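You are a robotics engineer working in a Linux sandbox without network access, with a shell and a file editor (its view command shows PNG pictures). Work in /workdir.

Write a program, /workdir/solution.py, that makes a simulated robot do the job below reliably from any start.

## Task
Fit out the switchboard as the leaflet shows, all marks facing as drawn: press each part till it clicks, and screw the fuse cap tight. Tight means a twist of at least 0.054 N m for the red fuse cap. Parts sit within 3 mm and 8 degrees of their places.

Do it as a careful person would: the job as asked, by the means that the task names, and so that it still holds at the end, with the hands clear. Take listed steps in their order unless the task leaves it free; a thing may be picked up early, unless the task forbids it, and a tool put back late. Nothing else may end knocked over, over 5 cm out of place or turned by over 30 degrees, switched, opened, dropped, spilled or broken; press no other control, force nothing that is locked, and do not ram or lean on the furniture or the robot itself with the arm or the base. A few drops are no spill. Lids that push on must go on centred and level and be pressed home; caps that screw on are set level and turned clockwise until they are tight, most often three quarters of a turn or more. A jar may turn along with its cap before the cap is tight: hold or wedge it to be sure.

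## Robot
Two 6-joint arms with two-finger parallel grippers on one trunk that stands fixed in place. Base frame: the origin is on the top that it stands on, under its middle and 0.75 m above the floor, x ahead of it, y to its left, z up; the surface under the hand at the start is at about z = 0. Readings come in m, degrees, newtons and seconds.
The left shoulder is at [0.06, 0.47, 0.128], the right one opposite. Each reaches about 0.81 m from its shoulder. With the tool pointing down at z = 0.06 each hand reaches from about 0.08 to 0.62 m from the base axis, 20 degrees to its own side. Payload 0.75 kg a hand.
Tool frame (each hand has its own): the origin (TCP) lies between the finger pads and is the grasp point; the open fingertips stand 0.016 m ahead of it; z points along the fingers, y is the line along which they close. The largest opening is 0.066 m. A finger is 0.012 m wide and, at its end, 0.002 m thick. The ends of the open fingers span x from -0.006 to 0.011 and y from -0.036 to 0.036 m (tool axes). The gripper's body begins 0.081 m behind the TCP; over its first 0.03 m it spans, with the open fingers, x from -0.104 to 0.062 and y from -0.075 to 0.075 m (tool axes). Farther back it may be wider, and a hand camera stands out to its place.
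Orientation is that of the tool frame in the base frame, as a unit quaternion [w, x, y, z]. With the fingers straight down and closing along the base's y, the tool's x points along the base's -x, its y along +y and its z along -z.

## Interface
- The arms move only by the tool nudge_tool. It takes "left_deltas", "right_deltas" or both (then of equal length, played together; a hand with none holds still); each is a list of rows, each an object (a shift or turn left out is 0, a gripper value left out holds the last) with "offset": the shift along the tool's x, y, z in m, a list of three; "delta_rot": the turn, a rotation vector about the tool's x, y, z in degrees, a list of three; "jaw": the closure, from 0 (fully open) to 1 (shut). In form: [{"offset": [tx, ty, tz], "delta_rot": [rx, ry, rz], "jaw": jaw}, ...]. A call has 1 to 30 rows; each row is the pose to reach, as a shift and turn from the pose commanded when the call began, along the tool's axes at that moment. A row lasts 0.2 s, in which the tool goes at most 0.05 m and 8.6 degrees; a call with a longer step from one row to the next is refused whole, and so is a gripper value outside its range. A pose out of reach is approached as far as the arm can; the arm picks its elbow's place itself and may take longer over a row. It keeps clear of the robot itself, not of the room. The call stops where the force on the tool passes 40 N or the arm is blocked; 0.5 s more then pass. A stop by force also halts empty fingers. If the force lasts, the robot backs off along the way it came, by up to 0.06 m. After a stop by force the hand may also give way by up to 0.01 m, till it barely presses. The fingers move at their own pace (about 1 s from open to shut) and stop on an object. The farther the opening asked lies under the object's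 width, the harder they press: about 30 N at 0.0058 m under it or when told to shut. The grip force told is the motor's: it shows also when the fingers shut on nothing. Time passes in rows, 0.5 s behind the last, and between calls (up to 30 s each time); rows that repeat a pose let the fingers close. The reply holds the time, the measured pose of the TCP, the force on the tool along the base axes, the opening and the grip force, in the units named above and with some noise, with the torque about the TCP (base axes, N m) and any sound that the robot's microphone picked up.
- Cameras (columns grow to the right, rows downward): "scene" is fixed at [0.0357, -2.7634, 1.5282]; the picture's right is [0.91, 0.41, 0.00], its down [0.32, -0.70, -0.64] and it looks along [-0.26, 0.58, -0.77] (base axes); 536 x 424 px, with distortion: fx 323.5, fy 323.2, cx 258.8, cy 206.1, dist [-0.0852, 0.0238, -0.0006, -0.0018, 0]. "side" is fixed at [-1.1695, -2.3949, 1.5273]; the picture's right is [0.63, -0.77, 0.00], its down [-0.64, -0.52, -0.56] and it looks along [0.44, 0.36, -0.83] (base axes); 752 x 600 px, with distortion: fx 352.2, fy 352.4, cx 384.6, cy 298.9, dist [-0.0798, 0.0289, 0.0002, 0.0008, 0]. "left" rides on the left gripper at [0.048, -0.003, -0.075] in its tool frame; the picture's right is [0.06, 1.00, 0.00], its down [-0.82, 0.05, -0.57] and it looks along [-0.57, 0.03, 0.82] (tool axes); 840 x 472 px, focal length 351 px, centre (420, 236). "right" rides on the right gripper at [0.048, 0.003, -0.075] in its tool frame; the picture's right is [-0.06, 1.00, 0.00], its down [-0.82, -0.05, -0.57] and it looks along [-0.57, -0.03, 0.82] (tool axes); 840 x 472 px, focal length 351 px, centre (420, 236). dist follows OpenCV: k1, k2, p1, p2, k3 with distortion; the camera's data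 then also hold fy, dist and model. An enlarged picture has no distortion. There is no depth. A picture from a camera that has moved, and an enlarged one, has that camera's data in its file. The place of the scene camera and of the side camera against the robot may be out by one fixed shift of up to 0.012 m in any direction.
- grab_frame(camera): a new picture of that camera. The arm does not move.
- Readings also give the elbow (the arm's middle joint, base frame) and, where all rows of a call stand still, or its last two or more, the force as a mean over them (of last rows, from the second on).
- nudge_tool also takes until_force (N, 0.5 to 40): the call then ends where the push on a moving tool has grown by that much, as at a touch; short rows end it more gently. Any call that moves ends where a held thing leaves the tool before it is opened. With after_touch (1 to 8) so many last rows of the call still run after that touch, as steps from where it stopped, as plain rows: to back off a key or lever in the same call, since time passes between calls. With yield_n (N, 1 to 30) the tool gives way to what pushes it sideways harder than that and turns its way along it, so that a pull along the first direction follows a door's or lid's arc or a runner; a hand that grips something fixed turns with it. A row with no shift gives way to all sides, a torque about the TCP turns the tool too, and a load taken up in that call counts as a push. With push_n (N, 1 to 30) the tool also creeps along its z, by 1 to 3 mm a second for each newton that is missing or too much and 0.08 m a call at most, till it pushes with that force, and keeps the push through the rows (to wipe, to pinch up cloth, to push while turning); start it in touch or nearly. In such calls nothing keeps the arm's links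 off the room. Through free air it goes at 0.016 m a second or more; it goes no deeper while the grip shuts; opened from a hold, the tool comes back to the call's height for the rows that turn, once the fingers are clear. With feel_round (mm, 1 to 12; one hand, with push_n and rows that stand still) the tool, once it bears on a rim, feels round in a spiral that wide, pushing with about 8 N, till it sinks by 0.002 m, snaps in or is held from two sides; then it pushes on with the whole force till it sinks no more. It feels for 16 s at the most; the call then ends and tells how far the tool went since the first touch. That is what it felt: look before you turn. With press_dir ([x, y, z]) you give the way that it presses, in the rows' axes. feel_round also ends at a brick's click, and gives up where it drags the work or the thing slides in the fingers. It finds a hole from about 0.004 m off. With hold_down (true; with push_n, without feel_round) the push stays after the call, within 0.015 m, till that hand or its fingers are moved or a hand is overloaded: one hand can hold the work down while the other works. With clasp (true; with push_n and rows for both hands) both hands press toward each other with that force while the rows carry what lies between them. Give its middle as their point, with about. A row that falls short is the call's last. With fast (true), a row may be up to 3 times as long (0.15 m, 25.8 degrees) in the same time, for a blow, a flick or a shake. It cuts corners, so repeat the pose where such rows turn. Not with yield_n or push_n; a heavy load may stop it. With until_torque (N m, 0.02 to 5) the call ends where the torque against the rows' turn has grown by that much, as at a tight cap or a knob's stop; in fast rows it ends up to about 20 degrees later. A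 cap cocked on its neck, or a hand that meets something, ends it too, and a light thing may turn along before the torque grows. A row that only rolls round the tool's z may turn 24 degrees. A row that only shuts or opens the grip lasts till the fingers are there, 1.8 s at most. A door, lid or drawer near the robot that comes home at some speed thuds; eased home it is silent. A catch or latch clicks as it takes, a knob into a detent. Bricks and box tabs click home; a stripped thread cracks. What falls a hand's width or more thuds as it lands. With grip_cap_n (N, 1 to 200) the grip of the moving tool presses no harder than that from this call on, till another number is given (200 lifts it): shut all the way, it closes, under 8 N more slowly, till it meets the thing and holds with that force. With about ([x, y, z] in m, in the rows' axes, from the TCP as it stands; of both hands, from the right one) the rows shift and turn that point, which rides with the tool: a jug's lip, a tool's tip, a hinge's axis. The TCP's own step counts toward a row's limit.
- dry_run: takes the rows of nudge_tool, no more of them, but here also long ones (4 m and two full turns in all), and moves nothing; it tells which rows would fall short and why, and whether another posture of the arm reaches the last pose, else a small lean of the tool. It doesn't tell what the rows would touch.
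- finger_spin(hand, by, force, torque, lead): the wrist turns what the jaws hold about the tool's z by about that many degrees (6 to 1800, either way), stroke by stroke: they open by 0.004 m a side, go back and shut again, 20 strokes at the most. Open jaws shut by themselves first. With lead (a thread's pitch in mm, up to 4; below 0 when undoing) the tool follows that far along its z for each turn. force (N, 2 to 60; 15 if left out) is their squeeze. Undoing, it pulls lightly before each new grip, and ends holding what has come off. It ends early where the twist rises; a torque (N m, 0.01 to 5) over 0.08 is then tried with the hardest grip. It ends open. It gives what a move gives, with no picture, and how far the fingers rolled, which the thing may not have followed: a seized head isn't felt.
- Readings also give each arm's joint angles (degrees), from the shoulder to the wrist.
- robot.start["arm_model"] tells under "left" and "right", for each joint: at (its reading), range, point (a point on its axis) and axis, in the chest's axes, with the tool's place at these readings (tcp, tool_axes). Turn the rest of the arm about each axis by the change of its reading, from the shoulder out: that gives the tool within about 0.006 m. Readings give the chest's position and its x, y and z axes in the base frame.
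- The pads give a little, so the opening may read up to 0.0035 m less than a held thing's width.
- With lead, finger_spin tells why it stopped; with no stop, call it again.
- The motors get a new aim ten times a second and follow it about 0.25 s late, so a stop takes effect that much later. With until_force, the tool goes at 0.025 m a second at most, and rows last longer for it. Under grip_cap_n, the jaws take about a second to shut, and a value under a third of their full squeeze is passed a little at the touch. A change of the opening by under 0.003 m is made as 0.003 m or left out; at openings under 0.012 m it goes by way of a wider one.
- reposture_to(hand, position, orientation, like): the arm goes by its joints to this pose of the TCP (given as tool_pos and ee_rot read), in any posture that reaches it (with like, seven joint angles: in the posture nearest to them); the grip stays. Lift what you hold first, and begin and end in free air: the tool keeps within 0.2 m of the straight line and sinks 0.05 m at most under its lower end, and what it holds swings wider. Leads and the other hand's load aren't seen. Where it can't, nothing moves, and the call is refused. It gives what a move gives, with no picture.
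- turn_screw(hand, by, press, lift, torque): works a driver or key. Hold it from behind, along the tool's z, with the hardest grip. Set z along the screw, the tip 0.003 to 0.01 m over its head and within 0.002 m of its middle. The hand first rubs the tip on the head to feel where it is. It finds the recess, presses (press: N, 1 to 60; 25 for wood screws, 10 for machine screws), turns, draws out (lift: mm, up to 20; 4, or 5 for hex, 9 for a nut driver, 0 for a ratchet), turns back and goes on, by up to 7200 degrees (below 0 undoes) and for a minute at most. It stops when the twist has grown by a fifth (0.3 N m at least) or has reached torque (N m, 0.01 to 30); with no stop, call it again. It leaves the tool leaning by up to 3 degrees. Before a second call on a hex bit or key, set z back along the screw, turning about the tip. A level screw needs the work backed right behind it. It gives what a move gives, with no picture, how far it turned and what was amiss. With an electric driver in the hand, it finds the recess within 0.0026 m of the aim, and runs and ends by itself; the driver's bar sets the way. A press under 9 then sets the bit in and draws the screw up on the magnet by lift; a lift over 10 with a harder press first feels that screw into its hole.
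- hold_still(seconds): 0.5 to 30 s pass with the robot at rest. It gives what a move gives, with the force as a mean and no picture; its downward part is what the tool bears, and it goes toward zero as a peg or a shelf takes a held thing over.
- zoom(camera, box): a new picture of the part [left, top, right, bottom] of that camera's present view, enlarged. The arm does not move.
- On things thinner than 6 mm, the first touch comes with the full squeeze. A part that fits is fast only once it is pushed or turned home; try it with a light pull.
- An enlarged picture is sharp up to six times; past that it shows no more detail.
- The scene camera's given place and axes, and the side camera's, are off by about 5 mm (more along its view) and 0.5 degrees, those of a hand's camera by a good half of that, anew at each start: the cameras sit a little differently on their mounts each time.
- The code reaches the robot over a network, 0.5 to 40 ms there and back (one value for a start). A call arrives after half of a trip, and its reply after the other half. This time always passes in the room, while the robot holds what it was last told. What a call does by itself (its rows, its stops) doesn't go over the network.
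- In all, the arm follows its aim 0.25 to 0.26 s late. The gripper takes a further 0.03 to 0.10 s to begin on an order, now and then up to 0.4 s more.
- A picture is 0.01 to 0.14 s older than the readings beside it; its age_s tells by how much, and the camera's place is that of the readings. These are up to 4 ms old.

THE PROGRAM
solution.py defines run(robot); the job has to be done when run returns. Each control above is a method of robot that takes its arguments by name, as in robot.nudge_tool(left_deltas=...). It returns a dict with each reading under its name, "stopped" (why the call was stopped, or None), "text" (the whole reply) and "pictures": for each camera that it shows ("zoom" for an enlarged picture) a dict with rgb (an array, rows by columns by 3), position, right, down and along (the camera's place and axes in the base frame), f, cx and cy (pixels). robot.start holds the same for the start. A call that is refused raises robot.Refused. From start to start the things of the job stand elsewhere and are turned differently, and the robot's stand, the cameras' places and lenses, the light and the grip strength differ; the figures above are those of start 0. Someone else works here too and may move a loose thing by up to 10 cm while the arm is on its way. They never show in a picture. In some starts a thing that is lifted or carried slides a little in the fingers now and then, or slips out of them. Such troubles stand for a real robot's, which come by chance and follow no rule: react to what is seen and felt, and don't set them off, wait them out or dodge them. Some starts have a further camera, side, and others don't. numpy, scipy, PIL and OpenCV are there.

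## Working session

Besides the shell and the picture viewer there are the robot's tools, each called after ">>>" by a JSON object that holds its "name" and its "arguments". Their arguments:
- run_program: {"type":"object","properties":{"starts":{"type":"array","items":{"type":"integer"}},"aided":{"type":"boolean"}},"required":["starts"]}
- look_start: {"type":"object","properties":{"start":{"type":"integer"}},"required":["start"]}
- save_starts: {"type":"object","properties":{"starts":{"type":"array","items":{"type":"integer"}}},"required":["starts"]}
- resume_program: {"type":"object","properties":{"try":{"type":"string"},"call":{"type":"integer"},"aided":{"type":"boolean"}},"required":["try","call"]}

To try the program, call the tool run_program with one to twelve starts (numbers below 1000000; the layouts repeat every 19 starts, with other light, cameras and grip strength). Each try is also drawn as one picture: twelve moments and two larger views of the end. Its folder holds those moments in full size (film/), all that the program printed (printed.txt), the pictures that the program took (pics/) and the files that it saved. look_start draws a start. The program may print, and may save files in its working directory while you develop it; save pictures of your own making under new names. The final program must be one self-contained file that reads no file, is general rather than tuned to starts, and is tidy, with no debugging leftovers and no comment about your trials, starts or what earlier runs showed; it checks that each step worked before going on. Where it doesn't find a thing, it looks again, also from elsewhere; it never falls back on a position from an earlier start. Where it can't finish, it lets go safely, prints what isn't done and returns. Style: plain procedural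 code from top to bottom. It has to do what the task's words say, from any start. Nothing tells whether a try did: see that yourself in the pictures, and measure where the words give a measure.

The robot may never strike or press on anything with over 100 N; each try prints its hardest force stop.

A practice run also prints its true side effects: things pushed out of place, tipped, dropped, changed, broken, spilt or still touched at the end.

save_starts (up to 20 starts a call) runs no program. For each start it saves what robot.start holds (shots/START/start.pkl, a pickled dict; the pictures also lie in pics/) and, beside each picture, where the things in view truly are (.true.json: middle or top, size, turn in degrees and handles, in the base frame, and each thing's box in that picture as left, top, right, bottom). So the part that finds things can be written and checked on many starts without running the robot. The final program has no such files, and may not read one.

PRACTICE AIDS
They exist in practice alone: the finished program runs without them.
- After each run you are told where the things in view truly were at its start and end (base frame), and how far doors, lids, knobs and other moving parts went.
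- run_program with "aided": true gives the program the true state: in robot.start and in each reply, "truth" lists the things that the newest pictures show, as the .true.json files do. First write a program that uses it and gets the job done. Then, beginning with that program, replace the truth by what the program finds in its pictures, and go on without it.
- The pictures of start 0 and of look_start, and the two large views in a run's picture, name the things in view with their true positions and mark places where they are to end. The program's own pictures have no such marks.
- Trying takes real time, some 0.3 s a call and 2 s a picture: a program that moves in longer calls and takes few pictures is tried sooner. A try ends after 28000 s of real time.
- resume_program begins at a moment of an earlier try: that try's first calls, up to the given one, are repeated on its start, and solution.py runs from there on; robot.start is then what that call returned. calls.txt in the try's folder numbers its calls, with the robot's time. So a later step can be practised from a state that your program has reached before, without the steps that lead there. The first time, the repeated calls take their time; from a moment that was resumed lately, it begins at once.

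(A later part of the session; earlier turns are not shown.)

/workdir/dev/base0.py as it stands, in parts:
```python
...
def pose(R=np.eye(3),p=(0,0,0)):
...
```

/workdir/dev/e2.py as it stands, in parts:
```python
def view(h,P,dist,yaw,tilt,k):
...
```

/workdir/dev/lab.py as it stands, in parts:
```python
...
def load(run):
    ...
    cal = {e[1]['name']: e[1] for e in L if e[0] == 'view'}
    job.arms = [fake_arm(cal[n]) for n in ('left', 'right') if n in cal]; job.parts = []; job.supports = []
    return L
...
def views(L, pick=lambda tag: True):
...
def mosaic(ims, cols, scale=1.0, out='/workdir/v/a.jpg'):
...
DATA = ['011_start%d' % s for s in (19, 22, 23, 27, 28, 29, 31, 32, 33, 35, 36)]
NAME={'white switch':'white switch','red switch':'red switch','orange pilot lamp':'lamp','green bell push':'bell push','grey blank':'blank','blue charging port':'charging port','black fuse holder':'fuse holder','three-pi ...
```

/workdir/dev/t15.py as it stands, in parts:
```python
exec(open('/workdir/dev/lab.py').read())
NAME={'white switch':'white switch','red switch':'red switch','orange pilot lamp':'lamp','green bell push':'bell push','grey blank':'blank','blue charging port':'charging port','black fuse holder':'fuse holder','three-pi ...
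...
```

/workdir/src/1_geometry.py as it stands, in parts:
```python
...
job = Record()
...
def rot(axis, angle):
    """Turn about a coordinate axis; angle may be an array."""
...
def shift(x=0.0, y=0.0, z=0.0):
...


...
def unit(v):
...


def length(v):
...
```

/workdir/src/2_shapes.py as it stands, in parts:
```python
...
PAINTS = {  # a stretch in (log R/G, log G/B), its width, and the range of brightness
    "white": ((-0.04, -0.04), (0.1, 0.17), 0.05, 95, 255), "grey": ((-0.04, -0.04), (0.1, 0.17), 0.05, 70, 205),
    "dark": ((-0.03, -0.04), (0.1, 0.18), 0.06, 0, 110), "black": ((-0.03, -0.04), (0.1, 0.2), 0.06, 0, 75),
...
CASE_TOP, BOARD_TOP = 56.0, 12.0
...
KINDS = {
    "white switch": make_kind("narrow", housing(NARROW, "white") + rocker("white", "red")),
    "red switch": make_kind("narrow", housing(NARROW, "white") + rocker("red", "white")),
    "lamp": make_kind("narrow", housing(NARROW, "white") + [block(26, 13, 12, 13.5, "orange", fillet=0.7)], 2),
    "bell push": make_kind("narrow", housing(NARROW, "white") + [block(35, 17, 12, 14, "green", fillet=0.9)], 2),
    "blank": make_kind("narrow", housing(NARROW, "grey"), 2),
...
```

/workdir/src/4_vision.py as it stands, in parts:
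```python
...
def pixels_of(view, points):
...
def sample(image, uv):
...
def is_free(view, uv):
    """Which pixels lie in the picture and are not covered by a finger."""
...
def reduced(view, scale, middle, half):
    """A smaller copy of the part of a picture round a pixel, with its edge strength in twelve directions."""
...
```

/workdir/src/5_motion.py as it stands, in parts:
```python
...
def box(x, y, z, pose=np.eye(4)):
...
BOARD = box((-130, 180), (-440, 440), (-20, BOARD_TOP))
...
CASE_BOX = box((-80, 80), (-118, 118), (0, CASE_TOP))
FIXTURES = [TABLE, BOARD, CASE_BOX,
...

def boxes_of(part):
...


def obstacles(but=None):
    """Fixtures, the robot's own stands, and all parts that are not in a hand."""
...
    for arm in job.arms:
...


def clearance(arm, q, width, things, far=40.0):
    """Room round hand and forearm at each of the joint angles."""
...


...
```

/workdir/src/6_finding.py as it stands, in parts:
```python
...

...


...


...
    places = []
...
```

View /workdir/v/a.jpg

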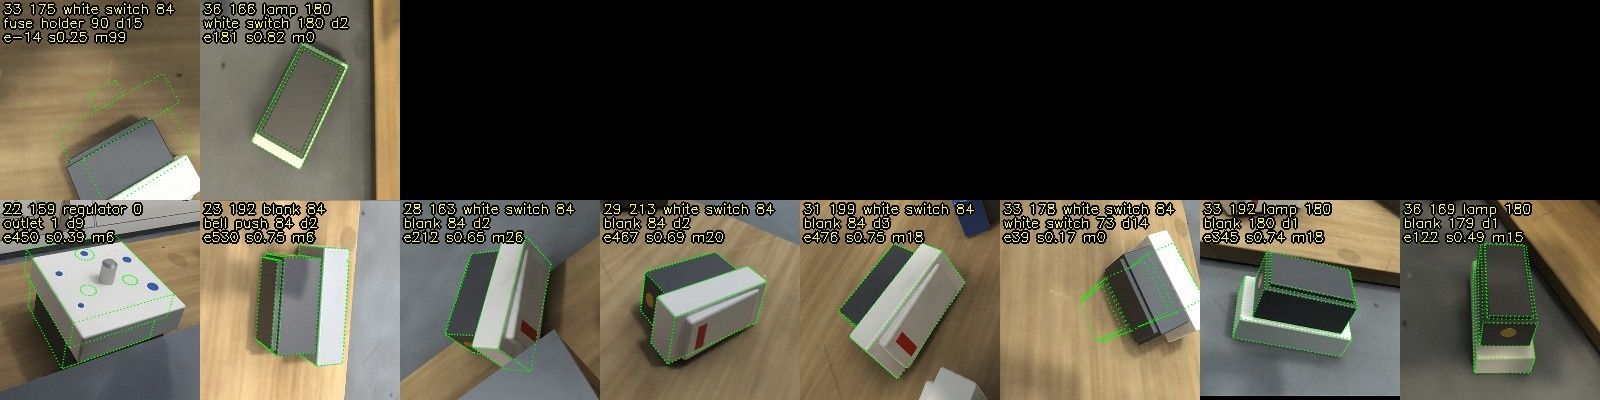

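```bash
cd /workdir; python3 - <<'E'
s=open('/workdir/src/2_shapes.py').read()
s=s.replace('''(0.08, 0.13), 0.05, 155, 255), "grey": ((-0.04, -0.04), (0.08, 0.13), 0.05, 90, 180)''','''(0.1, 0.17), 0.05, 95, 255), "grey": ((-0.04, -0.04), (0.1, 0.17), 0.05, 70, 205)''')
s=s.replace('''    "pale": ((-0.03, -0.02), (0.08, 0.13), 0.05, 110, 255),\n''','').replace('"white": ((-0.02, 0)','"white": ((-0.04, -0.04)')
open('/workdir/src/2_shapes.py','w').write(s)
s=open('/workdir/src/6_finding.py').read()
s=s.replace('"pale"','"white"')
s+='''AREA_X, AREA_Y = np.arange(-260.0, 290, 2), np.arange(-610.0, 520, 2)
AREA = np.stack(np.meshgrid(AREA_X, AREA_Y, 20.0, indexing="ij"), -1)[:, :, 0]


def clues(view):
    """Where a picture shows edges or colours that nothing known accounts for, and how far it can be trusted."""
    half = np.array(view.free.shape[::-1]) / 2
    small = reduced(view, 0.5, half, half)
    eye, rays = view.pose[:3, 3], pixel_rays(small)
    open_ground = small.free > 0
    for b in obstacles():
        if b is not TABLE and b is not BOARD:
            open_ground &= ~crosses(b, eye, rays, 4)
    rim = crosses(BOARD, eye, rays, 4) & ~crosses(BOARD_FACE, eye, rays)
    odd = cv2.erode(np.float32(bare_likeness(eye, rays, small.image) < 0.2), np.ones((3, 3)))
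    clue = np.maximum(odd, np.clip(3 * small.strength - 1, 0, 1) * ~rim)
    uv = pixels_of(small, AREA)
    sight = eye - AREA
    trust = is_free(small, uv) * np.clip(unit(sight)[..., 2] - 0.6, 0, 1) * (length(sight) < 450)
    return sample(np.float32(clue * open_ground), uv) * trust, sample(np.float32(open_ground), uv) * trust


def places_of_interest(views):
    """Middles of the unexplained spots in some pictures, the plainest first."""
    clue, trust = np.sum([clues(view) for view in views], 0)
    heat = cv2.GaussianBlur(clue / (trust + 0.03), (0, 0), 4.5)
    places = []
    while heat.max() > 0.05:
        i = np.unravel_index(heat.argmax(), heat.shape)
        places.append((AREA[i], heat[i]))
        heat[length(AREA - AREA[i]) < 34] = 0
    return places


'''
open('/workdir/src/6_finding.py','w').write(s)
s=open('/workdir/src/5_motion.py').read()
s=s.replace('''CASE_BOX =''','''BOARD_FACE = box((-126, 176), (-436, 436), (BOARD_TOP - 0.1, BOARD_TOP))
CASE_BOX =''',1)
a=s.index('def obstacles');b=s.index('def clearance')
s=s[:a]+'''def boxes_of(part):
    """The larger solids of a part as obstacles."""
    return [box(*np.c_[s.corners.min(0), s.corners.max(0)], part.pose)
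            for s in KINDS[part.name].shape.solids if s.z1 - s.z0 > 1]


def obstacles(but=None):
    """Fixtures, the robot's own stands, and all parts that are not in a hand."""
    base = job.arms[0].base
    stands = [box((-60, 60), (-60, 60), (-10, 130), base)]
    for arm in job.arms:
        for turn in (0, 45):
            foot = arm.base @ shift(*arm.shoulder[:2]) @ rot(Z, turn)
            stands += [box((-104, 104), (-44, 44), (-10, 22), foot), box((-44, 44), (-104, 104), (-10, 22), foot),
                       box((-58, 58), (-58, 58), (-10, 150), foot)]
    loose = [part for part in job.parts if part is not but and all(part is not arm.held for arm in job.arms)]
    return FIXTURES + stands + job.supports + [b for part in loose for b in boxes_of(part)]


'''+s[b:]
open('/workdir/src/5_motion.py','w').write(s)
s=open('/workdir/dev/lab.py').read()
s=s.replace("job.parts = []","job.parts = []; job.supports = []")
s+='''NAME={'white switch':'white switch','red switch':'red switch','orange pilot lamp':'lamp','green bell push':'bell push','grey blank':'blank','blue charging port':'charging port','black fuse holder':'fuse holder','three-pin outlet':'outlet','fan regulator':'regulator','blue regulator knob':'knob','red fuse cap':'fuse cap','ceramic fuse link':'fuse link','gold cover frame':'cover'}
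'''
open('/workdir/dev/lab.py','w').write(s)
E
cat > dev/t16.py <<'E'
exec(open('/workdir/dev/lab.py').read())
ims=[]
for run in DATA:
    L=load(run);V=views(L,lambda t:t=='survey');truth=[e for e in L if e[0]=='truth'][0][1]
    job.supports=[box((-30,150),(165,405),(0,34))];t=time.process_time()
    P=places_of_interest(V);tr=[(NAME[n],p) for n,p,_,_ in truth if n in NAME and 'cover' not in n]
    D=np.array([[length((p-c)[:2]) for c,h in P] for n,p in tr])
    print(run,round(time.process_time()-t,1),'miss',[(n,p.round().tolist(),d.min().round()) for (n,p),d in zip(tr,D) if d.min()>12],'weak',[(n,round(P[d.argmin()][1],2)) for (n,p),d in zip(tr,D) if P[d.argmin()][1]<0.15],'false',[(int(c[0]),int(c[1]),round(float(h),2)) for (c,h),d in zip(P,D.T) if d.min()>12])
    if run[-2:] in('29','36','33','22'):
        c,w=np.sum([clues(v) for v in V],0);im=np.dstack([c/(w+0.03)*255]*2+[np.maximum(c/(w+0.03)*255,(w<0.03)*80)]).astype(np.uint8)[::-1,::-1];ims.append(im)
mosaic(ims,2,1.3)
E
python3 dev/t16.py | sed 's/np.float[0-9]*//g'
```

```text
011_start19 6.3 miss [('white switch', [122.0, -457.0, 18.0], (13.0)), ('white switch', [-42.0, -436.0, 23.0], (14.0)), ('white switch', [205.0, -322.0, 11.0], (13.0)), ('fuse holder', [196.0, -409.0, 17.0], (15.0)), ('bell push', [-146.0, -377.0, 18.0], (14.0))] weak [] false [(-40, -422, 0.86), (132, 20, 0.83), (-72, 404, 0.83), (160, 82, 0.73), (144, -46, 0.69), (-158, -370, 0.67), (200, -334, 0.65), (110, -40, 0.64), (128, -468, 0.61), (196, -424, 0.61), (-50, -458, 0.6), (200, -300, 0.6), (166, 26, 0.58), (122, 78, 0.56), (124, -432, 0.55), (196, -390, 0.55), (46, -156, 0.53), (72, -210, 0.51), (-38, -212, 0.5), (-28, -270, 0.5), (166, -10, 0.49), (94, -464, 0.44), (36, -314, 0.44), (164, -228, 0.43), (0, -202, 0.42), (76, -272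, 0.42), (-142, -234, 0.42), (-156, -404, 0.4), (14, -344, 0.39), (-18, -172, 0.38), (-148, -268, 0.38), (102, 2, 0.37), (110, 46, 0.36), (116, -270, 0.35), (38, -216, 0.35), (70, -372, 0.34), (70, -320, 0.32), (6, -264, 0.31), (42, -272, 0.31), (-74, -420, 0.3), (144, -292, 0.28), (166, -406, 0.28), (-168, 442, 0.28), (122, -236, 0.28), (-114, -374, 0.27), (32, -376, 0.27), (288, 262, 0.26), (116, -148, 0.26), (-50, -244, 0.26), (-142, -340, 0.25), (178, -274, 0.25), (16, -138, 0.25), (-62, -364, 0.25), (-110, -222, 0.25), (98, -300, 0.24), (-112, 28, 0.24), (102, -194, 0.24), (150, -80, 0.23), (-34, -304, 0.22), (230, -316, 0.22), (-84, 372, 0.21), (148, -136, 0.21), (-170, 476, 0.21), (226, -408, 0.2), (100, -336, 0.2), (-16, -448, 0.19), (-112, 62, 0.18), (-120, -290, 0.18), (-112, -6, 0.17), (182, 56, 0.17), (-36, -388, 0.17), (166, 320, 0.17), (288, 296, 0.17), (168, 370, 0.17), (-50, -160, 0.17), (-112, -64, 0.17), (150, -376, 0.17), (-70, 292, 0.17), (-42, 202, 0.16), (90, -430, 0.16), (-142, 376, 0.16), (-124, 476, 0.15), (128, -108, 0.15), (-106, -408, 0.15), (-72, -218, 0.15), (248, 256, 0.15), (156, -448, 0.15), (18, -420, 0.14), (-68, 224, 0.14), (-142, 332, 0.14), (-86, -272, 0.14), (138, 108, 0.14), (274, -368, 0.14), (142, -200, 0.14), (-90, 330, 0.14), (108, -380, 0.13), (248, -504, 0.13), (-108, 170, 0.13), (170, -316, 0.13), (116, -74, 0.13), (-40, -338, 0.13), (-94, -192, 0.13), (184, 400, 0.13), (170, 160, 0.13), (-40, 308, 0.12), (-142, 418, 0.12), (-40, 416, 0.12), (-42, 252, 0.12), (-142, 106, 0.12), (250, -280, 0.12), (-108, -118, 0.11), (-80, 148, 0.11), (-48, 378, 0.11), (-102, 420, 0.11), (-152, -302, 0.11), (-142, -200, 0.11), (-142, -132, 0.11), (192, 344, 0.11), (-118, 300, 0.11), (-94, 202, 0.11), (-18, 150, 0.11), (18, -454, 0.11), (136,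 142, 0.1), (132, -324, 0.1), (160, 286, 0.1), (-142, 46, 0.1), (-84, -158, 0.1), (-96, 270, 0.1), (62, -452, 0.1), (-84, -454, 0.1), (74, -132, 0.1), (24, 148, 0.1), (108, -496, 0.1), (-174, 406, 0.09), (-198, 374, 0.09), (-142, 254, 0.09), (-8, 428, 0.09), (-66, -316, 0.09), (-70, 438, 0.09), (178, -42, 0.09), (0, -298, 0.08), (-142, 12, 0.08), (-142, 152, 0.08), (-142, -22, 0.08), (218, -364, 0.08), (168, 244, 0.08), (-188, -390, 0.08), (90, 146, 0.08), (-130, -494, 0.08), (160, 204, 0.08), (-118, -158, 0.08), (-102, -342, 0.07), (36, 426, 0.07), (190, -458, 0.06), (-224, 352, 0.06), (192, 298, 0.06), (84, 426, 0.06), (-114, -534, 0.06), (202, 498, 0.06), (-142, 220, 0.06), (-70, -486, 0.06), (-2, -374, 0.05), (158, -170, 0.05), (154, 416, 0.05), (120, 424, 0.05), (184, 434, 0.05)]
011_start22 6.0 miss [('outlet', [131.0, -109.0, 27.0], (12.0)), ('charging port', [171.0, -382.0, 23.0], (13.0))] weak [] false [(136, -98, 0.94), (160, -388, 0.87), (136, -132, 0.85), (112, 44, 0.65), (112, -16, 0.61), (96, -216, 0.6), (194, -390, 0.58), (38, -250, 0.57), (110, -76, 0.55), (-76, -388, 0.55), (-8, -204, 0.54), (106, -114, 0.51), (146, 44, 0.51), (-8, -380, 0.5), (198, -282, 0.5), (72, -306, 0.48), (148, -14, 0.48), (72, -262, 0.48), (110, -278, 0.47), (152, -68, 0.44), (-58, -356, 0.44), (-42, -420, 0.43), (-152, -176, 0.42), (74, -156, 0.42), (198, -316, 0.39), (62, -222, 0.38), (-26, -234, 0.37), (-60, -452, 0.37), (-110, -426, 0.37), (54, -398, 0.36), (8, -268, 0.36), (130, -212, 0.34), (-112, -132, 0.34), (104, -174, 0.34), (-30, -154, 0.33), (40, -318, 0.31), (166, -332, 0.31), (44, -174, 0.31), (144, -272, 0.31), (26, -204, 0.3), (-62, -166, 0.29), (-84, -194, 0.29), (194, -356, 0.29), (166, -114, 0.29), (-166, 348, 0.29), (32, -432, 0.28), (-146, 106, 0.26), (22, -144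, 0.25), (288, 258, 0.24), (-8, -420, 0.23), (-26, -268, 0.23), (-112, -66, 0.22), (-166, 382, 0.22), (-142, -242, 0.22), (126, -426, 0.21), (32, -368, 0.21), (156, -240, 0.21), (-144, 38, 0.21), (94, 14, 0.2), (-110, 38, 0.2), (-94, -456, 0.19), (144, -358, 0.18), (166, 320, 0.18), (-32, -302, 0.18), (-40, 200, 0.18), (-24, -350, 0.18), (288, 296, 0.17), (-144, 156, 0.17), (102, -322, 0.17), (-116, -382, 0.17), (182, 350, 0.17), (-70, 290, 0.16), (-106, 152, 0.16), (10, -302, 0.16), (-110, 72, 0.16), (160, -422, 0.16), (-112, 4, 0.15), (-240, -472, 0.15), (-66, 222, 0.15), (-112, -32, 0.15), (-40, 306, 0.15), (-174, -202, 0.15), (-72, 370, 0.15), (-148, 204, 0.14), (166, 16, 0.14), (152, -162, 0.14), (112, 80, 0.13), (-94, 202, 0.13), (-40, -192, 0.13), (160, 376, 0.13), (-60, -322, 0.12), (-168, 314, 0.12), (126, -392, 0.12), (-212, 266, 0.12), (-66, 256, 0.12), (110, -362, 0.12), (160, 78, 0.12), (-82, -234, 0.11), (138, 116, 0.11), (-26, -450, 0.11), (-142, 256, 0.11), (160, 286, 0.11), (-26, 426, 0.11), (-134, -314, 0.11), (-118, 302, 0.11), (-98, 270, 0.11), (-72, 146, 0.1), (60, -452, 0.1), (194, -424, 0.1), (-120, 474, 0.1), (186, 398, 0.09), (136, -310, 0.09), (-124, -98, 0.09), (-76, -134, 0.09), (174, -36, 0.09), (-136, 366, 0.09), (-86, 406, 0.09), (-108, 106, 0.09), (94, -446, 0.09), (168, 242, 0.09), (-136, -348, 0.08), (258, -278, 0.08), (136, 150, 0.08), (-20, 150, 0.08), (-110, -254, 0.08), (288, -372, 0.08), (164, -456, 0.08), (162, 198, 0.08), (160, -196, 0.08), (-114, 426, 0.08), (-36, 272, 0.08), (170, 154, 0.07), (-134, -280, 0.07), (-116, -498, 0.07), (10, -458, 0.07), (-140, -410, 0.07), (-102, 332, 0.07), (40, 426, 0.07), (190, 270, 0.07), (-146, -142, 0.07), (94, -46, 0.07), (60, -346, 0.07), (-142, -12, 0.07), (-60, -260, 0.06), (158, 418, 0.06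), (92, -392, 0.06), (232, -316, 0.06), (120, 424, 0.06), (-140, 404, 0.06), (196, 304, 0.06), (200, 494, 0.06), (-218, -196, 0.06), (-60, 334, 0.06), (-182, 282, 0.05), (190, -248, 0.05), (-168, -514, 0.05), (84, 426, 0.05), (-88, -280, 0.05), (-36, 238, 0.05), (-42, 386, 0.05), (-142, -48, 0.05)]
011_start23 6.1 miss [('white switch', [-150.0, -112.0, 15.0], (19.0)), ('regulator', [120.0, 125.0, 32.0], (13.0)), ('bell push', [209.0, -408.0, 16.0], (16.0))] weak [] false [(132, 130, 0.85), (140, -28, 0.76), (208, -424, 0.63), (-42, -456, 0.59), (-158, -94, 0.58), (130, 96, 0.57), (120, -92, 0.55), (102, 146, 0.54), (108, -42, 0.53), (200, -390, 0.51), (-160, -128, 0.51), (50, -196, 0.51), (148, 40, 0.49), (162, -84, 0.49), (102, -372, 0.47), (10, -170, 0.47), (22, -258, 0.46), (96, -428, 0.44), (-96, -182, 0.43), (-106, -248, 0.43), (-60, -426, 0.42), (-90, -322, 0.41), (288, 270, 0.41), (12, -206, 0.38), (180, -344, 0.38), (-24, -204, 0.37), (-34, -380, 0.36), (138, -374, 0.36), (-54, -154, 0.35), (60, -254, 0.34), (100, 112, 0.34), (168, -50, 0.34), (-72, -384, 0.34), (116, 22, 0.32), (100, -284, 0.31), (130, -434, 0.31), (-34, -328, 0.3), (-38, -286, 0.3), (170, -286, 0.3), (256, 258, 0.29), (-8, -456, 0.29), (152, -408, 0.29), (8, -424, 0.28), (-72, -242, 0.27), (136, -292, 0.26), (140, -142, 0.26), (-64, -200, 0.26), (-36, -252, 0.25), (-92, -412, 0.25), (-132, -274, 0.24), (80, -398, 0.24), (72, -222, 0.24), (172, -16, 0.24), (76, -146, 0.23), (98, -318, 0.23), (254, -512, 0.22), (-112, 16, 0.22), (-92, -356, 0.22), (-142, 322, 0.21), (154, 156, 0.21), (158, -254, 0.21), (84, -190, 0.2), (-8, -140, 0.2), (132, -340, 0.2), (192, -312, 0.19), (-144, 384, 0.19), (234, -402, 0.19), (-114, -78, 0.19), (-126, -204, 0.19), (166, 316, 0.19), (44, -284, 0.18), (-40, 200, 0.18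), (178, 18, 0.17), (-112, 50, 0.17), (-42, 302, 0.17), (142, -200, 0.17), (-144, 98, 0.16), (94, -250, 0.16), (106, -164, 0.16), (166, 368, 0.16), (-112, -18, 0.16), (-144, 38, 0.15), (-124, -316, 0.15), (-140, -156, 0.14), (-108, -122, 0.14), (-72, 286, 0.14), (-4, -280, 0.14), (-86, 366, 0.14), (20, -392, 0.14), (-144, 138, 0.14), (288, 304, 0.14), (-114, 302, 0.14), (-72, 214, 0.13), (160, 76, 0.13), (-112, 430, 0.13), (-4, -236, 0.13), (-190, -106, 0.13), (-76, -456, 0.13), (188, 342, 0.12), (288, -532, 0.12), (-100, 194, 0.12), (-56, 334, 0.12), (-124, 472, 0.12), (248, -280, 0.12), (-70, 414, 0.12), (26, -454, 0.12), (-66, 248, 0.11), (42, -318, 0.11), (104, 74, 0.11), (-142, -2, 0.11), (-72, 146, 0.11), (126, -238, 0.11), (288, -314, 0.11), (274, -356, 0.11), (70, -450, 0.1), (162, -454, 0.1), (-28, 424, 0.1), (-130, -496, 0.1), (-102, 270, 0.1), (-110, -536, 0.1), (-112, -384, 0.09), (-140, -240, 0.09), (26, -134, 0.09), (-144, 418, 0.09), (166, -120, 0.09), (226, -312, 0.09), (100, -8, 0.09), (-6, -508, 0.09), (-36, 264, 0.09), (78, -346, 0.08), (-158, -302, 0.08), (-226, -302, 0.08), (-142, 252, 0.08), (-142, -36, 0.08), (160, 282, 0.08), (108, -460, 0.08), (170, 244, 0.08), (182, 398, 0.07), (-78, -524, 0.07), (-102, 334, 0.07), (44, -352, 0.07), (162, 200, 0.07), (-2, -314, 0.07), (130, -510, 0.07), (38, 426, 0.06), (-60, -486, 0.06), (162, 114, 0.06), (28, 150, 0.06), (-40, 160, 0.06), (108, -124, 0.06), (-140, -414, 0.06), (42, -418, 0.06), (-144, 286, 0.06), (-142, -346, 0.06), (196, -456, 0.06), (-104, 160, 0.06), (170, -220, 0.06), (200, 496, 0.06), (160, -170, 0.05), (288, -424, 0.05), (84, 428, 0.05), (92, -72, 0.05), (-186, -330, 0.05), (-174, -64, 0.05), (120, 424, 0.05), (-146, -380, 0.05)]
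011_start27 6.2 miss [('white switch', [-94.0, -459.0, 16.0], (20.0)), ('white switch', [-164.0, -298.0, 15.0], (20.0)), ('fuse holder', [192.0, -409.0, 15.0], (18.0)), ('bell push', [-116.0, -379.0, 23.0], (12.0))] weak [] false [(-104, -380, 0.84), (136, 128, 0.8), (162, -18, 0.67), (120, 64, 0.61), (108, -258, 0.61), (198, -426, 0.6), (-168, -276, 0.58), (-112, -470, 0.57), (-76, -468, 0.57), (126, -20, 0.57), (198, -390, 0.57), (-24, -366, 0.55), (-164, -318, 0.55), (106, 110, 0.55), (-12, -162, 0.53), (100, -158, 0.52), (42, -250, 0.52), (8, -354, 0.51), (-36, -288, 0.5), (190, -342, 0.5), (116, -64, 0.47), (32, -296, 0.47), (88, -214, 0.44), (126, -102, 0.44), (162, -78, 0.44), (100, -308, 0.43), (164, -388, 0.42), (122, -342, 0.4), (54, -218, 0.37), (154, 64, 0.37), (166, 110, 0.37), (6, -256, 0.36), (72, -370, 0.36), (162, -234, 0.36), (64, -278, 0.35), (-198, -450, 0.35), (-106, -346, 0.35), (58, -324, 0.35), (-88, -430, 0.34), (-18, -320, 0.34), (164, -320, 0.33), (288, -422, 0.32), (122, -424, 0.32), (-50, -422, 0.32), (164, -422, 0.3), (-20, -196, 0.3), (56, -158, 0.29), (-114, 14, 0.29), (134, -296, 0.28), (-144, 384, 0.27), (116, -188, 0.27), (-32, -254, 0.27), (-120, -410, 0.27), (-144, -504, 0.26), (-142, 316, 0.26), (-194, -298, 0.25), (-46, -166, 0.25), (-174, -476, 0.25), (180, -48, 0.24), (-62, -364, 0.24), (158, -124, 0.24), (-18, -470, 0.24), (14, -420, 0.23), (-144, -128, 0.23), (106, -372, 0.23), (14, -196, 0.22), (288, 258, 0.22), (-114, -260, 0.22), (-110, 304, 0.21), (-114, -54, 0.21), (-162, 78, 0.21), (142, -166, 0.2), (172, -286, 0.2), (-146, -388, 0.2), (-112, 52, 0.2), (166, 312, 0.2), (148, -200, 0.2), (-74, -254, 0.19), (-74, -396, 0.19), (-144, 112, 0.19), (116, 26, 0.19), (-120, -530, 0.19), (34, -376, 0.19), (-8, -506, 0.19), (-40, 200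, 0.18), (-110, -156, 0.18), (288, 298, 0.17), (-156, -160, 0.17), (-58, -314, 0.17), (-68, -220, 0.17), (128, -230, 0.17), (236, -448, 0.17), (14, -456, 0.16), (-70, 294, 0.16), (-138, -292, 0.15), (88, -426, 0.15), (-142, 420, 0.15), (-144, -222, 0.15), (-72, 370, 0.15), (-86, -530, 0.14), (92, -466, 0.14), (166, 368, 0.14), (-188, 56, 0.14), (-38, 306, 0.14), (-94, -194, 0.14), (-72, 214, 0.14), (-108, 170, 0.14), (156, -456, 0.13), (130, -506, 0.13), (276, -358, 0.13), (150, 24, 0.13), (186, 340, 0.12), (-170, -526, 0.12), (126, -472, 0.12), (-8, 426, 0.12), (248, -278, 0.12), (-66, 248, 0.12), (212, -484, 0.12), (-20, 148, 0.11), (-150, 46, 0.11), (-142, -354, 0.11), (-124, 474, 0.11), (-224, -428, 0.11), (-104, -294, 0.11), (-142, 350, 0.11), (-80, 148, 0.1), (-108, -88, 0.1), (158, -526, 0.1), (230, -552, 0.1), (-108, 424, 0.1), (192, -530, 0.1), (-82, 326, 0.09), (46, -530, 0.09), (-96, 272, 0.09), (18, 148, 0.09), (220, -312, 0.09), (-102, -228, 0.09), (-176, -350, 0.09), (288, -472, 0.09), (-172, -242, 0.09), (96, -120, 0.09), (-76, -150, 0.09), (-18, -434, 0.09), (6, -132, 0.08), (168, 240, 0.08), (-144, -36, 0.08), (-106, 204, 0.08), (288, 374, 0.08), (-80, 404, 0.08), (106, 144, 0.08), (160, 278, 0.08), (170, 158, 0.08), (-228, -186, 0.08), (-188, -112, 0.07), (-144, 146, 0.07), (254, -418, 0.07), (188, -256, 0.07), (160, 200, 0.07), (-166, -560, 0.07), (114, 500, 0.07), (62, -404, 0.07), (168, 402, 0.07), (176, -166, 0.07), (160, -490, 0.07), (60, -478, 0.07), (-136, -188, 0.06), (-36, 264, 0.06), (120, 424, 0.06), (-132, -442, 0.06), (36, 426, 0.06), (-142, 256, 0.06), (200, 494, 0.06), (220, 452, 0.06), (-110, 386, 0.06), (-64, -500, 0.06), (-106, -122, 0.06), (90, 80, 0.06), (-170, -14, 0.06), (22, -490, 0.06), (96, -4, 0.06), (12, -534, 0.06), (288, -554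, 0.06), (48, -446, 0.05)]
011_start28 6.2 miss [('white switch', [-124.0, 103.0, 23.0], (12.0)), ('white switch', [-123.0, -299.0, 23.0], (14.0)), ('white switch', [193.0, -253.0, 18.0], (19.0)), ('white switch', [158.0, -454.0, 16.0], (19.0)), ('fuse holder', [184.0, -395.0, 21.0], (16.0)), ('bell push', [47.0, -463.0, 11.0], (15.0))] weak [] false [(-110, -294, 0.85), (168, -398, 0.76), (114, 20, 0.7), (-112, 102, 0.61), (174, -464, 0.6), (110, -42, 0.6), (58, -178, 0.59), (68, -464, 0.57), (174, -252, 0.56), (106, 146, 0.55), (32, -460, 0.55), (-64, -374, 0.54), (84, -222, 0.52), (-32, -222, 0.51), (-144, -292, 0.5), (-8, -188, 0.49), (202, -384, 0.48), (140, -464, 0.47), (160, -432, 0.47), (158, 156, 0.47), (120, 100, 0.46), (-146, 114, 0.45), (136, -262, 0.44), (148, -38, 0.44), (198, -418, 0.43), (148, 14, 0.42), (-28, -284, 0.41), (10, -230, 0.41), (70, -254, 0.41), (-88, -430, 0.4), (104, -284, 0.4), (130, -228, 0.38), (-50, -252, 0.36), (210, -266, 0.36), (114, -162, 0.36), (48, -216, 0.36), (16, -264, 0.35), (-58, -408, 0.33), (154, 100, 0.32), (-96, -362, 0.29), (-126, -324, 0.29), (-22, -156, 0.29), (288, 278, 0.29), (-70, -198, 0.28), (48, -492, 0.28), (-84, -152, 0.28), (254, 262, 0.28), (-122, -384, 0.27), (-116, 68, 0.27), (140, -140, 0.26), (12, -158, 0.24), (126, -428, 0.24), (152, -72, 0.24), (-48, -344, 0.23), (-138, -258, 0.23), (126, -194, 0.22), (-112, -70, 0.22), (-112, 30, 0.22), (-94, -264, 0.21), (48, -304, 0.21), (152, -368, 0.2), (-144, 380, 0.2), (100, -318, 0.2), (-68, 278, 0.2), (-54, 212, 0.19), (-142, 148, 0.19), (-26, -318, 0.19), (-30, -374, 0.19), (106, -76, 0.19), (24, -426, 0.18), (-148, 80, 0.18), (-166, 334, 0.17), (-142, 46, 0.17), (80, -152, 0.17), (-42, 302, 0.17), (128, -108, 0.17), (112, -360, 0.16), (-36, -434, 0.16), (-140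, 312, 0.15), (168, 320, 0.15), (-108, 164, 0.15), (-110, -36, 0.15), (-36, 260, 0.15), (-134, -224, 0.15), (92, -12, 0.15), (190, -352, 0.15), (-120, -418, 0.15), (-82, -230, 0.15), (-72, 370, 0.14), (24, -392, 0.14), (-60, -312, 0.14), (194, -296, 0.14), (168, 368, 0.14), (130, -394, 0.13), (-206, -302, 0.13), (-100, -182, 0.13), (-148, 230, 0.13), (-148, 274, 0.13), (26, -338, 0.13), (-114, -104, 0.13), (-26, 426, 0.12), (170, -218, 0.12), (162, -114, 0.12), (-114, -452, 0.12), (-138, -132, 0.11), (92, -426, 0.11), (-92, -324, 0.11), (-140, 414, 0.11), (-88, 218, 0.11), (4, -296, 0.11), (118, 66, 0.11), (-34, 184, 0.11), (-122, 472, 0.11), (82, -376, 0.11), (136, -296, 0.11), (-110, 284, 0.11), (-108, 426, 0.11), (170, -12, 0.1), (-260, -248, 0.1), (-122, -498, 0.1), (-160, -322, 0.1), (-74, 146, 0.1), (258, -278, 0.1), (-260, -422, 0.1), (288, -372, 0.09), (60, -336, 0.09), (152, -172, 0.09), (-76, 312, 0.09), (162, 286, 0.09), (168, 240, 0.09), (-122, -4, 0.09), (-54, -134, 0.09), (-176, 368, 0.09), (166, 68, 0.09), (-2, -452, 0.09), (58, -430, 0.09), (132, -332, 0.08), (-136, -190, 0.08), (-142, -354, 0.08), (-68, 420, 0.08), (-14, -404, 0.08), (-166, -516, 0.08), (-66, -456, 0.08), (46, -146, 0.08), (162, 200, 0.07), (-104, 332, 0.07), (36, 426, 0.07), (194, 346, 0.07), (168, -318, 0.07), (-218, -196, 0.07), (230, -316, 0.07), (166, 402, 0.07), (288, 244, 0.07), (84, -494, 0.06), (-98, 392, 0.06), (4, -364, 0.06), (176, 126, 0.06), (196, -490, 0.06), (14, -490, 0.06), (222, 250, 0.06), (-142, -48, 0.06), (-20, 150, 0.06), (94, -108, 0.05), (206, -452, 0.05), (-24, -524, 0.05), (84, 428, 0.05), (26, 150, 0.05), (-186, -104, 0.05)]
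< truncated lines 6-8 >
...'white switch', [-119.0, -142.0, 23.0], (21.0)), ('fuse holder', [-43.0, -150.0, 23.0], (12.0)), ('blank', [-150.0, -412.0, 17.0], (15.0)), ('outlet', [133.0, -122.0, 27.0], (12.0))] weak [] false [(142, -130, 0.92), (140, -96, 0.85), (-46, -162, 0.85), (126, 22, 0.78), (114, -150, 0.62), (158, 8, 0.59), (142, -44, 0.59), (-52, -296, 0.52), (142, -290, 0.51), (0, -364, 0.5), (-26, -272, 0.49), (-164, -408, 0.49), (122, 124, 0.48), (60, -188, 0.48), (-8, -194, 0.47), (-18, -398, 0.46), (-122, -274, 0.45), (288, 266, 0.44), (-118, -308, 0.42), (12, -328, 0.42), (108, -38, 0.41), (-12, -156, 0.39), (8, -272, 0.37), (110, -116, 0.37), (142, -354, 0.36), (-42, -430, 0.35), (-22, -334, 0.35), (-58, -388, 0.35), (-78, -274, 0.34), (-152, -440, 0.34), (100, -284, 0.34), (146, -164, 0.33), (-114, 60, 0.32), (-100, -150, 0.31), (-96, -340, 0.31), (98, 0, 0.31), (-146, 46, 0.31), (-58, -330, 0.31), (16, -428, 0.3), (-96, -392, 0.3), (-144, -380, 0.29), (-106, -430, 0.29), (-144, -134, 0.29), (-84, -220, 0.29), (120, -426, 0.29), (-116, -8, 0.28), (176, -296, 0.27), (-144, -248, 0.27), (-198, -452, 0.27), (42, -220, 0.27), (-34, -216, 0.26), (38, -158, 0.25), (170, -24, 0.25), (-42, 300, 0.25), (120, -324, 0.25), (8, -224, 0.24), (38, -368, 0.23), (-148, 10, 0.22), (162, -260, 0.22), (176, -348, 0.22), (42, -300, 0.22), (-112, -52, 0.22), (164, -70, 0.22), (152, -414, 0.22), (92, -200, 0.21), (90, -340, 0.21), (-132, -216, 0.21), (-174, -478, 0.2), (110, -80, 0.2), (256, 254, 0.2), (106, 60, 0.2), (-64, 244, 0.19), (66, -274, 0.19), (-142, 322, 0.19), (-42, 202, 0.19), (172, -114, 0.18), (166, 314, 0.18), (-144, 382, 0.18), (50, -400, 0.18), (-70, 370, 0.18), (38, -254, 0.18), (138, -198, 0.18), (-98, -188, 0.17), (128, -258, 0.17), (-144, 110, 0.17), (-104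, 172, 0.17), (166, 372, 0.16), (92, -250, 0.16), (288, 300, 0.16), (-74, 312, 0.16), (-100, 266, 0.16), (154, 78, 0.15), (-116, 300, 0.14), (124, -392, 0.14), (186, 344, 0.14), (164, -380, 0.14), (-62, -192, 0.13), (274, -356, 0.13), (-50, -246, 0.13), (-144, 152, 0.13), (-122, 472, 0.13), (86, -426, 0.12), (250, -280, 0.12), (-142, 252, 0.12), (288, -426, 0.12), (-68, -452, 0.12), (-36, 266, 0.12), (-142, -168, 0.12), (-26, 426, 0.12), (94, -374, 0.11), (-110, 424, 0.11), (-110, 94, 0.11), (-74, 146, 0.11), (-144, 416, 0.11), (54, -338, 0.11), (-114, -534, 0.11), (-134, 218, 0.1), (-84, 402, 0.1), (82, -162, 0.1), (-132, -498, 0.1), (156, -448, 0.1), (168, 154, 0.1), (162, -226, 0.09), (-16, 148, 0.09), (0, -458, 0.09), (164, 406, 0.09), (162, 198, 0.09), (288, -312, 0.09), (220, -312, 0.09), (168, 244, 0.09), (-102, 332, 0.09), (-158, -324, 0.08), (92, 106, 0.08), (126, -508, 0.08), (-108, 138, 0.08), (154, 112, 0.08), (164, 42, 0.08), (-80, -526, 0.08), (40, 426, 0.08), (162, 280, 0.08), (-224, -430, 0.07), (-4, -502, 0.07), (-66, -486, 0.07), (84, 428, 0.07), (-68, -136, 0.07), (-30, -474, 0.07), (118, 426, 0.07), (-110, 380, 0.07), (-40, 386, 0.07), (-48, 334, 0.07), (-142, -100, 0.06), (134, 156, 0.06), (176, -148, 0.06), (36, -456, 0.06), (-148, 288, 0.06), (-62, 428, 0.06), (200, 494, 0.06), (228, -564, 0.06), (82, 148, 0.06), (-186, -112, 0.06), (32, 150, 0.05)]
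011_start33 6.3 miss [('white switch', [-144.0, 63.0, 16.0], (20.0)), ('white switch', [193.0, -400.0, 19.0], (16.0)), ('white switch', [-6.0, -458.0, 11.0], (20.0)), ('lamp', [-159.0, -212.0, 15.0], (17.0)), ('fuse holder', [193.0, -265.0, 19.0], (12.0)), ('blank', [194.0, -334.0, 15.0], (16.0))] weak [] false [(-136, 122, 0.81), (162, -20, 0.73), (194, -374, 0.69), (128, -20, 0.66), (162, 82, 0.65), (162, -80, 0.63), (62, -194, 0.62), (-22, -470, 0.62), (196, -310, 0.6), (208, -406, 0.57), (198, -276, 0.55), (76, -454, 0.55), (-154, 80, 0.54), (-100, -340, 0.54), (12, -466, 0.54), (124, 78, 0.53), (124, -76, 0.53), (124, 26, 0.52), (-40, -268, 0.52), (-6, -192, 0.52), (-162, -194, 0.52), (94, -182, 0.51), (-164, -228, 0.5), (-154, 46, 0.49), (162, 22, 0.49), (-62, -328, 0.47), (-62, -222, 0.44), (166, -264, 0.44), (208, -342, 0.42), (90, -250, 0.42), (106, -426, 0.41), (-80, -162, 0.4), (168, -404, 0.4), (-28, -300, 0.39), (-96, -408, 0.36), (288, 264, 0.36), (-42, -158, 0.35), (38, -418, 0.33), (100, -286, 0.33), (188, -434, 0.33), (56, -228, 0.31), (-74, -262, 0.31), (-66, -362, 0.31), (10, -222, 0.31), (48, -162, 0.29), (120, -228, 0.29), (-92, -194, 0.28), (-52, -422, 0.27), (180, 52, 0.27), (140, -144, 0.26), (-124, 64, 0.25), (180, -50, 0.25), (-28, -218, 0.25), (-112, -56, 0.25), (166, -326, 0.25), (-94, -306, 0.24), (-114, 28, 0.23), (94, -394, 0.23), (6, -160, 0.23), (-2, -278, 0.22), (132, -266, 0.22), (254, 256, 0.22), (98, -320, 0.22), (-144, 380, 0.21), (148, -376, 0.21), (-110, 144, 0.21), (-142, 324, 0.2), (44, -306, 0.2), (106, -46, 0.19), (-110, 100, 0.19), (-40, 306, 0.18), (166, 312, 0.18), (140, -424, 0.18), (140, -200, 0.18), (-142, 156, 0.18), (64, -272, 0.17), (-40, 196, 0.17), (-34, -374, 0.17), (288, 298, 0.17), (-112, -22, 0.17), (130, -110, 0.16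), (-20, -436, 0.16), (116, -352, 0.16), (-70, 290, 0.16), (60, -388, 0.16), (-174, 196, 0.15), (-142, -408, 0.15), (-72, 368, 0.15), (166, 370, 0.15), (22, -388, 0.14), (-66, 218, 0.14), (-138, -250, 0.14), (-142, 414, 0.13), (224, -254, 0.13), (-146, 252, 0.13), (-142, -134, 0.13), (186, 342, 0.13), (34, -256, 0.13), (106, -150, 0.13), (248, -280, 0.13), (130, -308, 0.12), (-54, -458, 0.12), (-42, 254, 0.12), (82, -350, 0.12), (-100, 196, 0.12), (274, -358, 0.12), (-8, 426, 0.12), (162, -230, 0.11), (-164, 350, 0.11), (26, -340, 0.11), (-120, 298, 0.11), (-2, -498, 0.11), (-96, 268, 0.11), (-74, 146, 0.11), (-126, 472, 0.1), (140, 108, 0.1), (-84, -440, 0.1), (-110, 426, 0.1), (-28, -334, 0.1), (-172, -516, 0.1), (-140, -168, 0.1), (-98, -228, 0.09), (-128, -302, 0.09), (164, -118, 0.09), (168, 242, 0.09), (-132, -216, 0.09), (160, -454, 0.09), (-42, 160, 0.09), (-170, 110, 0.09), (162, 196, 0.08), (160, 278, 0.08), (-144, 12, 0.08), (-70, 324, 0.08), (4, -312, 0.08), (-128, -496, 0.08), (-114, -534, 0.07), (-88, 398, 0.07), (182, 400, 0.07), (102, 52, 0.07), (-130, -362, 0.07), (122, -456, 0.07), (-14, -402, 0.07), (288, -426, 0.07), (138, 144, 0.07), (-140, 218, 0.07), (-106, -274, 0.07), (170, 158, 0.07), (160, -172, 0.07), (96, -110, 0.07), (-66, 424, 0.06), (120, 424, 0.06), (-78, -526, 0.06), (36, 426, 0.06), (228, -378, 0.06), (-104, 332, 0.06), (-186, -112, 0.06), (0, -362, 0.06), (230, -314, 0.06), (-174, -162, 0.05), (156, 422, 0.05), (100, 0, 0.05), (130, -514, 0.05), (-158, -318, 0.05), (84, 148, 0.05)]
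011_start35 6.4 miss [('lamp', [-123.0, -96.0, 23.0], (18.0))] weak [] false [(136, 94, 0.84), (-176, 108, 0.79), (170, 100, 0.65), (-114, -80, 0.64), (162, -20, 0.63), (126, -22, 0.59), (42, -316, 0.56), (50, -358, 0.55), (164, 156, 0.54), (160, -354, 0.53), (-110, -132, 0.51), (-112, -374, 0.51), (48, -216, 0.51), (-144, -96, 0.5), (162, -80, 0.49), (4, -372, 0.49), (58, -148, 0.49), (82, -262, 0.48), (92, -452, 0.48), (-2, -316, 0.48), (118, 142, 0.47), (-84, -218, 0.46), (142, -166, 0.46), (120, -72, 0.45), (-148, -392, 0.45), (130, -232, 0.44), (112, -184, 0.44), (102, -316, 0.43), (18, -238, 0.43), (128, -430, 0.41), (-96, -282, 0.4), (54, -284, 0.4), (288, 268, 0.38), (16, -164, 0.35), (102, -350, 0.33), (-38, -284, 0.33), (76, -196, 0.33), (172, -184, 0.32), (-72, -344, 0.32), (188, -374, 0.31), (-52, -422, 0.31), (-126, -302, 0.31), (-122, -222, 0.3), (18, -200, 0.3), (-80, -154, 0.3), (64, -430, 0.3), (22, -272, 0.29), (-148, -426, 0.28), (-36, -250, 0.28), (110, -282, 0.28), (-30, -166, 0.26), (-144, -178, 0.26), (162, -422, 0.26), (136, -132, 0.26), (254, 258, 0.26), (122, -396, 0.25), (180, -50, 0.25), (-88, -424, 0.25), (-112, 14, 0.25), (162, -256, 0.25), (-30, -202, 0.25), (70, -396, 0.25), (-56, -374, 0.24), (-144, 380, 0.22), (-142, -144, 0.22), (-112, 48, 0.2), (114, -106, 0.2), (-128, -268, 0.2), (158, 68, 0.2), (-66, -310, 0.2), (250, -500, 0.2), (168, -222, 0.2), (-142, 320, 0.19), (20, -418, 0.19), (-126, -342, 0.19), (-68, -262, 0.19), (-114, -20, 0.18), (88, -228, 0.17), (16, -452, 0.17), (110, 10, 0.17), (158, -456, 0.17), (-70, 290, 0.17), (-42, 200, 0.16), (166, 312, 0.16), (250, -284, 0.16), (-36, -326, 0.16), (-146, 48, 0.16), (106, 110, 0.16), (166, 368, 0.16), (-176, 142, 0.16), (106, -150, 0.15), (-144, -62, 0.15), (-134, -492, 0.15), (-36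, -452, 0.15), (-72, 370, 0.15), (-142, 106, 0.15), (124, -464, 0.15), (288, 302, 0.15), (-118, -442, 0.14), (136, -312, 0.14), (274, -370, 0.14), (-114, 300, 0.13), (-64, 226, 0.13), (-40, 306, 0.13), (-60, -182, 0.13), (108, 74, 0.13), (-142, 414, 0.12), (-26, -390, 0.12), (-124, 474, 0.12), (186, 340, 0.12), (158, 14, 0.12), (170, -314, 0.11), (-142, 142, 0.11), (60, -464, 0.11), (-106, 180, 0.11), (186, 130, 0.11), (-98, 270, 0.11), (166, -116, 0.1), (184, 398, 0.1), (-72, 146, 0.1), (100, -44, 0.1), (-18, 150, 0.1), (122, 42, 0.1), (-6, 426, 0.1), (-144, -4, 0.09), (-108, 422, 0.09), (184, -282, 0.09), (-64, -472, 0.09), (-44, 254, 0.09), (192, -340, 0.09), (-160, -302, 0.09), (-224, -298, 0.08), (-106, 338, 0.08), (160, 278, 0.08), (-188, 76, 0.08), (132, -504, 0.08), (220, -310, 0.08), (-112, -530, 0.08), (170, 240, 0.08), (16, 148, 0.07), (288, -302, 0.07), (-116, 82, 0.07), (-204, -352, 0.07), (-140, 252, 0.07), (-10, -474, 0.07), (160, 198, 0.07), (-188, -110, 0.07), (-98, -50, 0.07), (-70, 324, 0.07), (-14, -422, 0.06), (288, -458, 0.06), (-188, -322, 0.06), (-72, 418, 0.06), (-224, -192, 0.06), (252, -396, 0.06), (-78, -524, 0.06), (278, -520, 0.06), (36, 426, 0.06), (-156, -358, 0.06), (-146, 286, 0.06), (-88, -102, 0.06), (282, -418, 0.06), (-4, -508, 0.06), (194, -408, 0.06), (-148, -460, 0.06), (200, 494, 0.06), (192, 290, 0.05), (82, 426, 0.05), (-206, 124, 0.05)]
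011_start36 6.4 miss [('white switch', [-147.0, -86.0, 18.0], (18.0)), ('lamp', [-160.0, -2.0, 15.0], (16.0)), ('fuse holder', [84.0, -452.0, 19.0], (19.0)), ('charging port', [-143.0, -218.0, 18.0], (14.0))] weak [] false [(134, 126, 0.84), (134, 52, 0.8), (-156, -212, 0.8), (-150, 84, 0.72), (74, -468, 0.59), (84, -432, 0.57), (166, 38, 0.57), (-156, 18, 0.55), (164, 110, 0.55), (-158, -72, 0.55), (14, -342, 0.54), (-40, -234, 0.53), (108, -464, 0.51), (-168, -16, 0.51), (-38, -166, 0.47), (68, -252, 0.47), (48, -192, 0.46), (164, -4, 0.46), (-144, -330, 0.46), (100, -388, 0.45), (116, -160, 0.45), (-18, -452, 0.45), (104, 108, 0.44), (98, -320, 0.44), (288, 270, 0.43), (116, -8, 0.42), (-152, -246, 0.42), (34, -258, 0.41), (-68, -272, 0.41), (2, -408, 0.41), (-124, -76, 0.4), (-122, -212, 0.4), (16, -210, 0.39), (134, -126, 0.39), (-12, -298, 0.38), (-156, -106, 0.38), (68, -338, 0.38), (-30, -362, 0.37), (-76, -314, 0.36), (130, -366, 0.36), (80, -220, 0.35), (138, -188, 0.35), (-30, -328, 0.34), (-64, -420, 0.34), (106, 72, 0.32), (-144, -180, 0.32), (-72, -198, 0.32), (-30, -268, 0.32), (106, 30, 0.31), (-150, -296, 0.3), (176, -178, 0.3), (162, 72, 0.29), (256, 258, 0.29), (32, -390, 0.29), (142, -30, 0.28), (102, -284, 0.27), (190, -434, 0.27), (-148, 118, 0.27), (172, -130, 0.27), (188, -388, 0.26), (118, -428, 0.26), (110, -46, 0.24), (-168, -442, 0.24), (42, -456, 0.24), (-112, 24, 0.24), (154, -68, 0.23), (-64, -366, 0.23), (-144, 312, 0.22), (-168, -408, 0.22), (-122, -274, 0.22), (-8, -184, 0.22), (-148, 382, 0.22), (-144, 50, 0.22), (162, -256, 0.21), (-112, -342, 0.21), (130, -332, 0.21), (68, -372, 0.2), (-96, -408, 0.2), (90, -186, 0.2), (138, -400, 0.19), (136, -278, 0.19), (-110, 58, 0.19), (-40, 200, 0.18), (44, -296, 0.18), (-206, -318, 0.18), (-52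, -452, 0.17), (4, -242, 0.17), (-112, -44, 0.17), (168, 368, 0.17), (8, -154, 0.17), (-118, -378, 0.17), (194, -504, 0.17), (166, 308, 0.17), (-112, 300, 0.17), (-74, -232, 0.16), (-142, 152, 0.16), (130, -244, 0.16), (-42, 304, 0.16), (-72, 288, 0.16), (-168, -374, 0.16), (-74, 368, 0.15), (-112, 178, 0.14), (-108, -458, 0.14), (164, 144, 0.14), (-66, 222, 0.14), (154, -218, 0.13), (-184, -232, 0.13), (10, -472, 0.13), (288, 304, 0.13), (258, -278, 0.13), (-138, -474, 0.13), (56, -158, 0.13), (176, -36, 0.12), (-196, -514, 0.12), (112, -100, 0.12), (156, -456, 0.12), (-112, -10, 0.12), (-184, -50, 0.12), (-140, -136, 0.12), (-72, -164, 0.12), (196, -264, 0.12), (-142, 416, 0.11), (-106, -244, 0.11), (-26, 426, 0.11), (-102, -182, 0.11), (-68, -482, 0.11), (-108, 422, 0.11), (184, 338, 0.1), (188, -468, 0.1), (168, -290, 0.1), (114, -214, 0.1), (-98, 266, 0.1), (-176, -486, 0.1), (-112, -108, 0.09), (-40, 256, 0.09), (-188, -88, 0.09), (-142, 254, 0.09), (168, 244, 0.09), (-78, 334, 0.09), (166, 402, 0.09), (-190, 10, 0.09), (-162, -518, 0.09), (170, 178, 0.09), (-176, 162, 0.09), (288, -368, 0.08), (-80, 148, 0.08), (-80, 402, 0.08), (-18, 150, 0.08), (134, 160, 0.08), (172, -530, 0.08), (16, 148, 0.08), (-54, -526, 0.07), (-224, -534, 0.07), (-144, 218, 0.07), (164, -362, 0.07), (104, 142, 0.07), (38, 426, 0.07), (-218, -266, 0.07), (200, 494, 0.07), (-126, -506, 0.07), (-118, 472, 0.07), (220, -456, 0.06), (-98, 210, 0.06), (182, 278, 0.06), (90, -526, 0.06), (226, -314, 0.06), (138, -526, 0.06), (-134, -408, 0.06), (-178, -186, 0.06), (158, 210, 0.06), (62, -406, 0.06), (-110, 386, 0.06), (-186, 226, 0.05), (-44, 384, 0.05), (164, -324, 0.05), (48, -490, 0.05), (-112, 334, 0.05)]
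```

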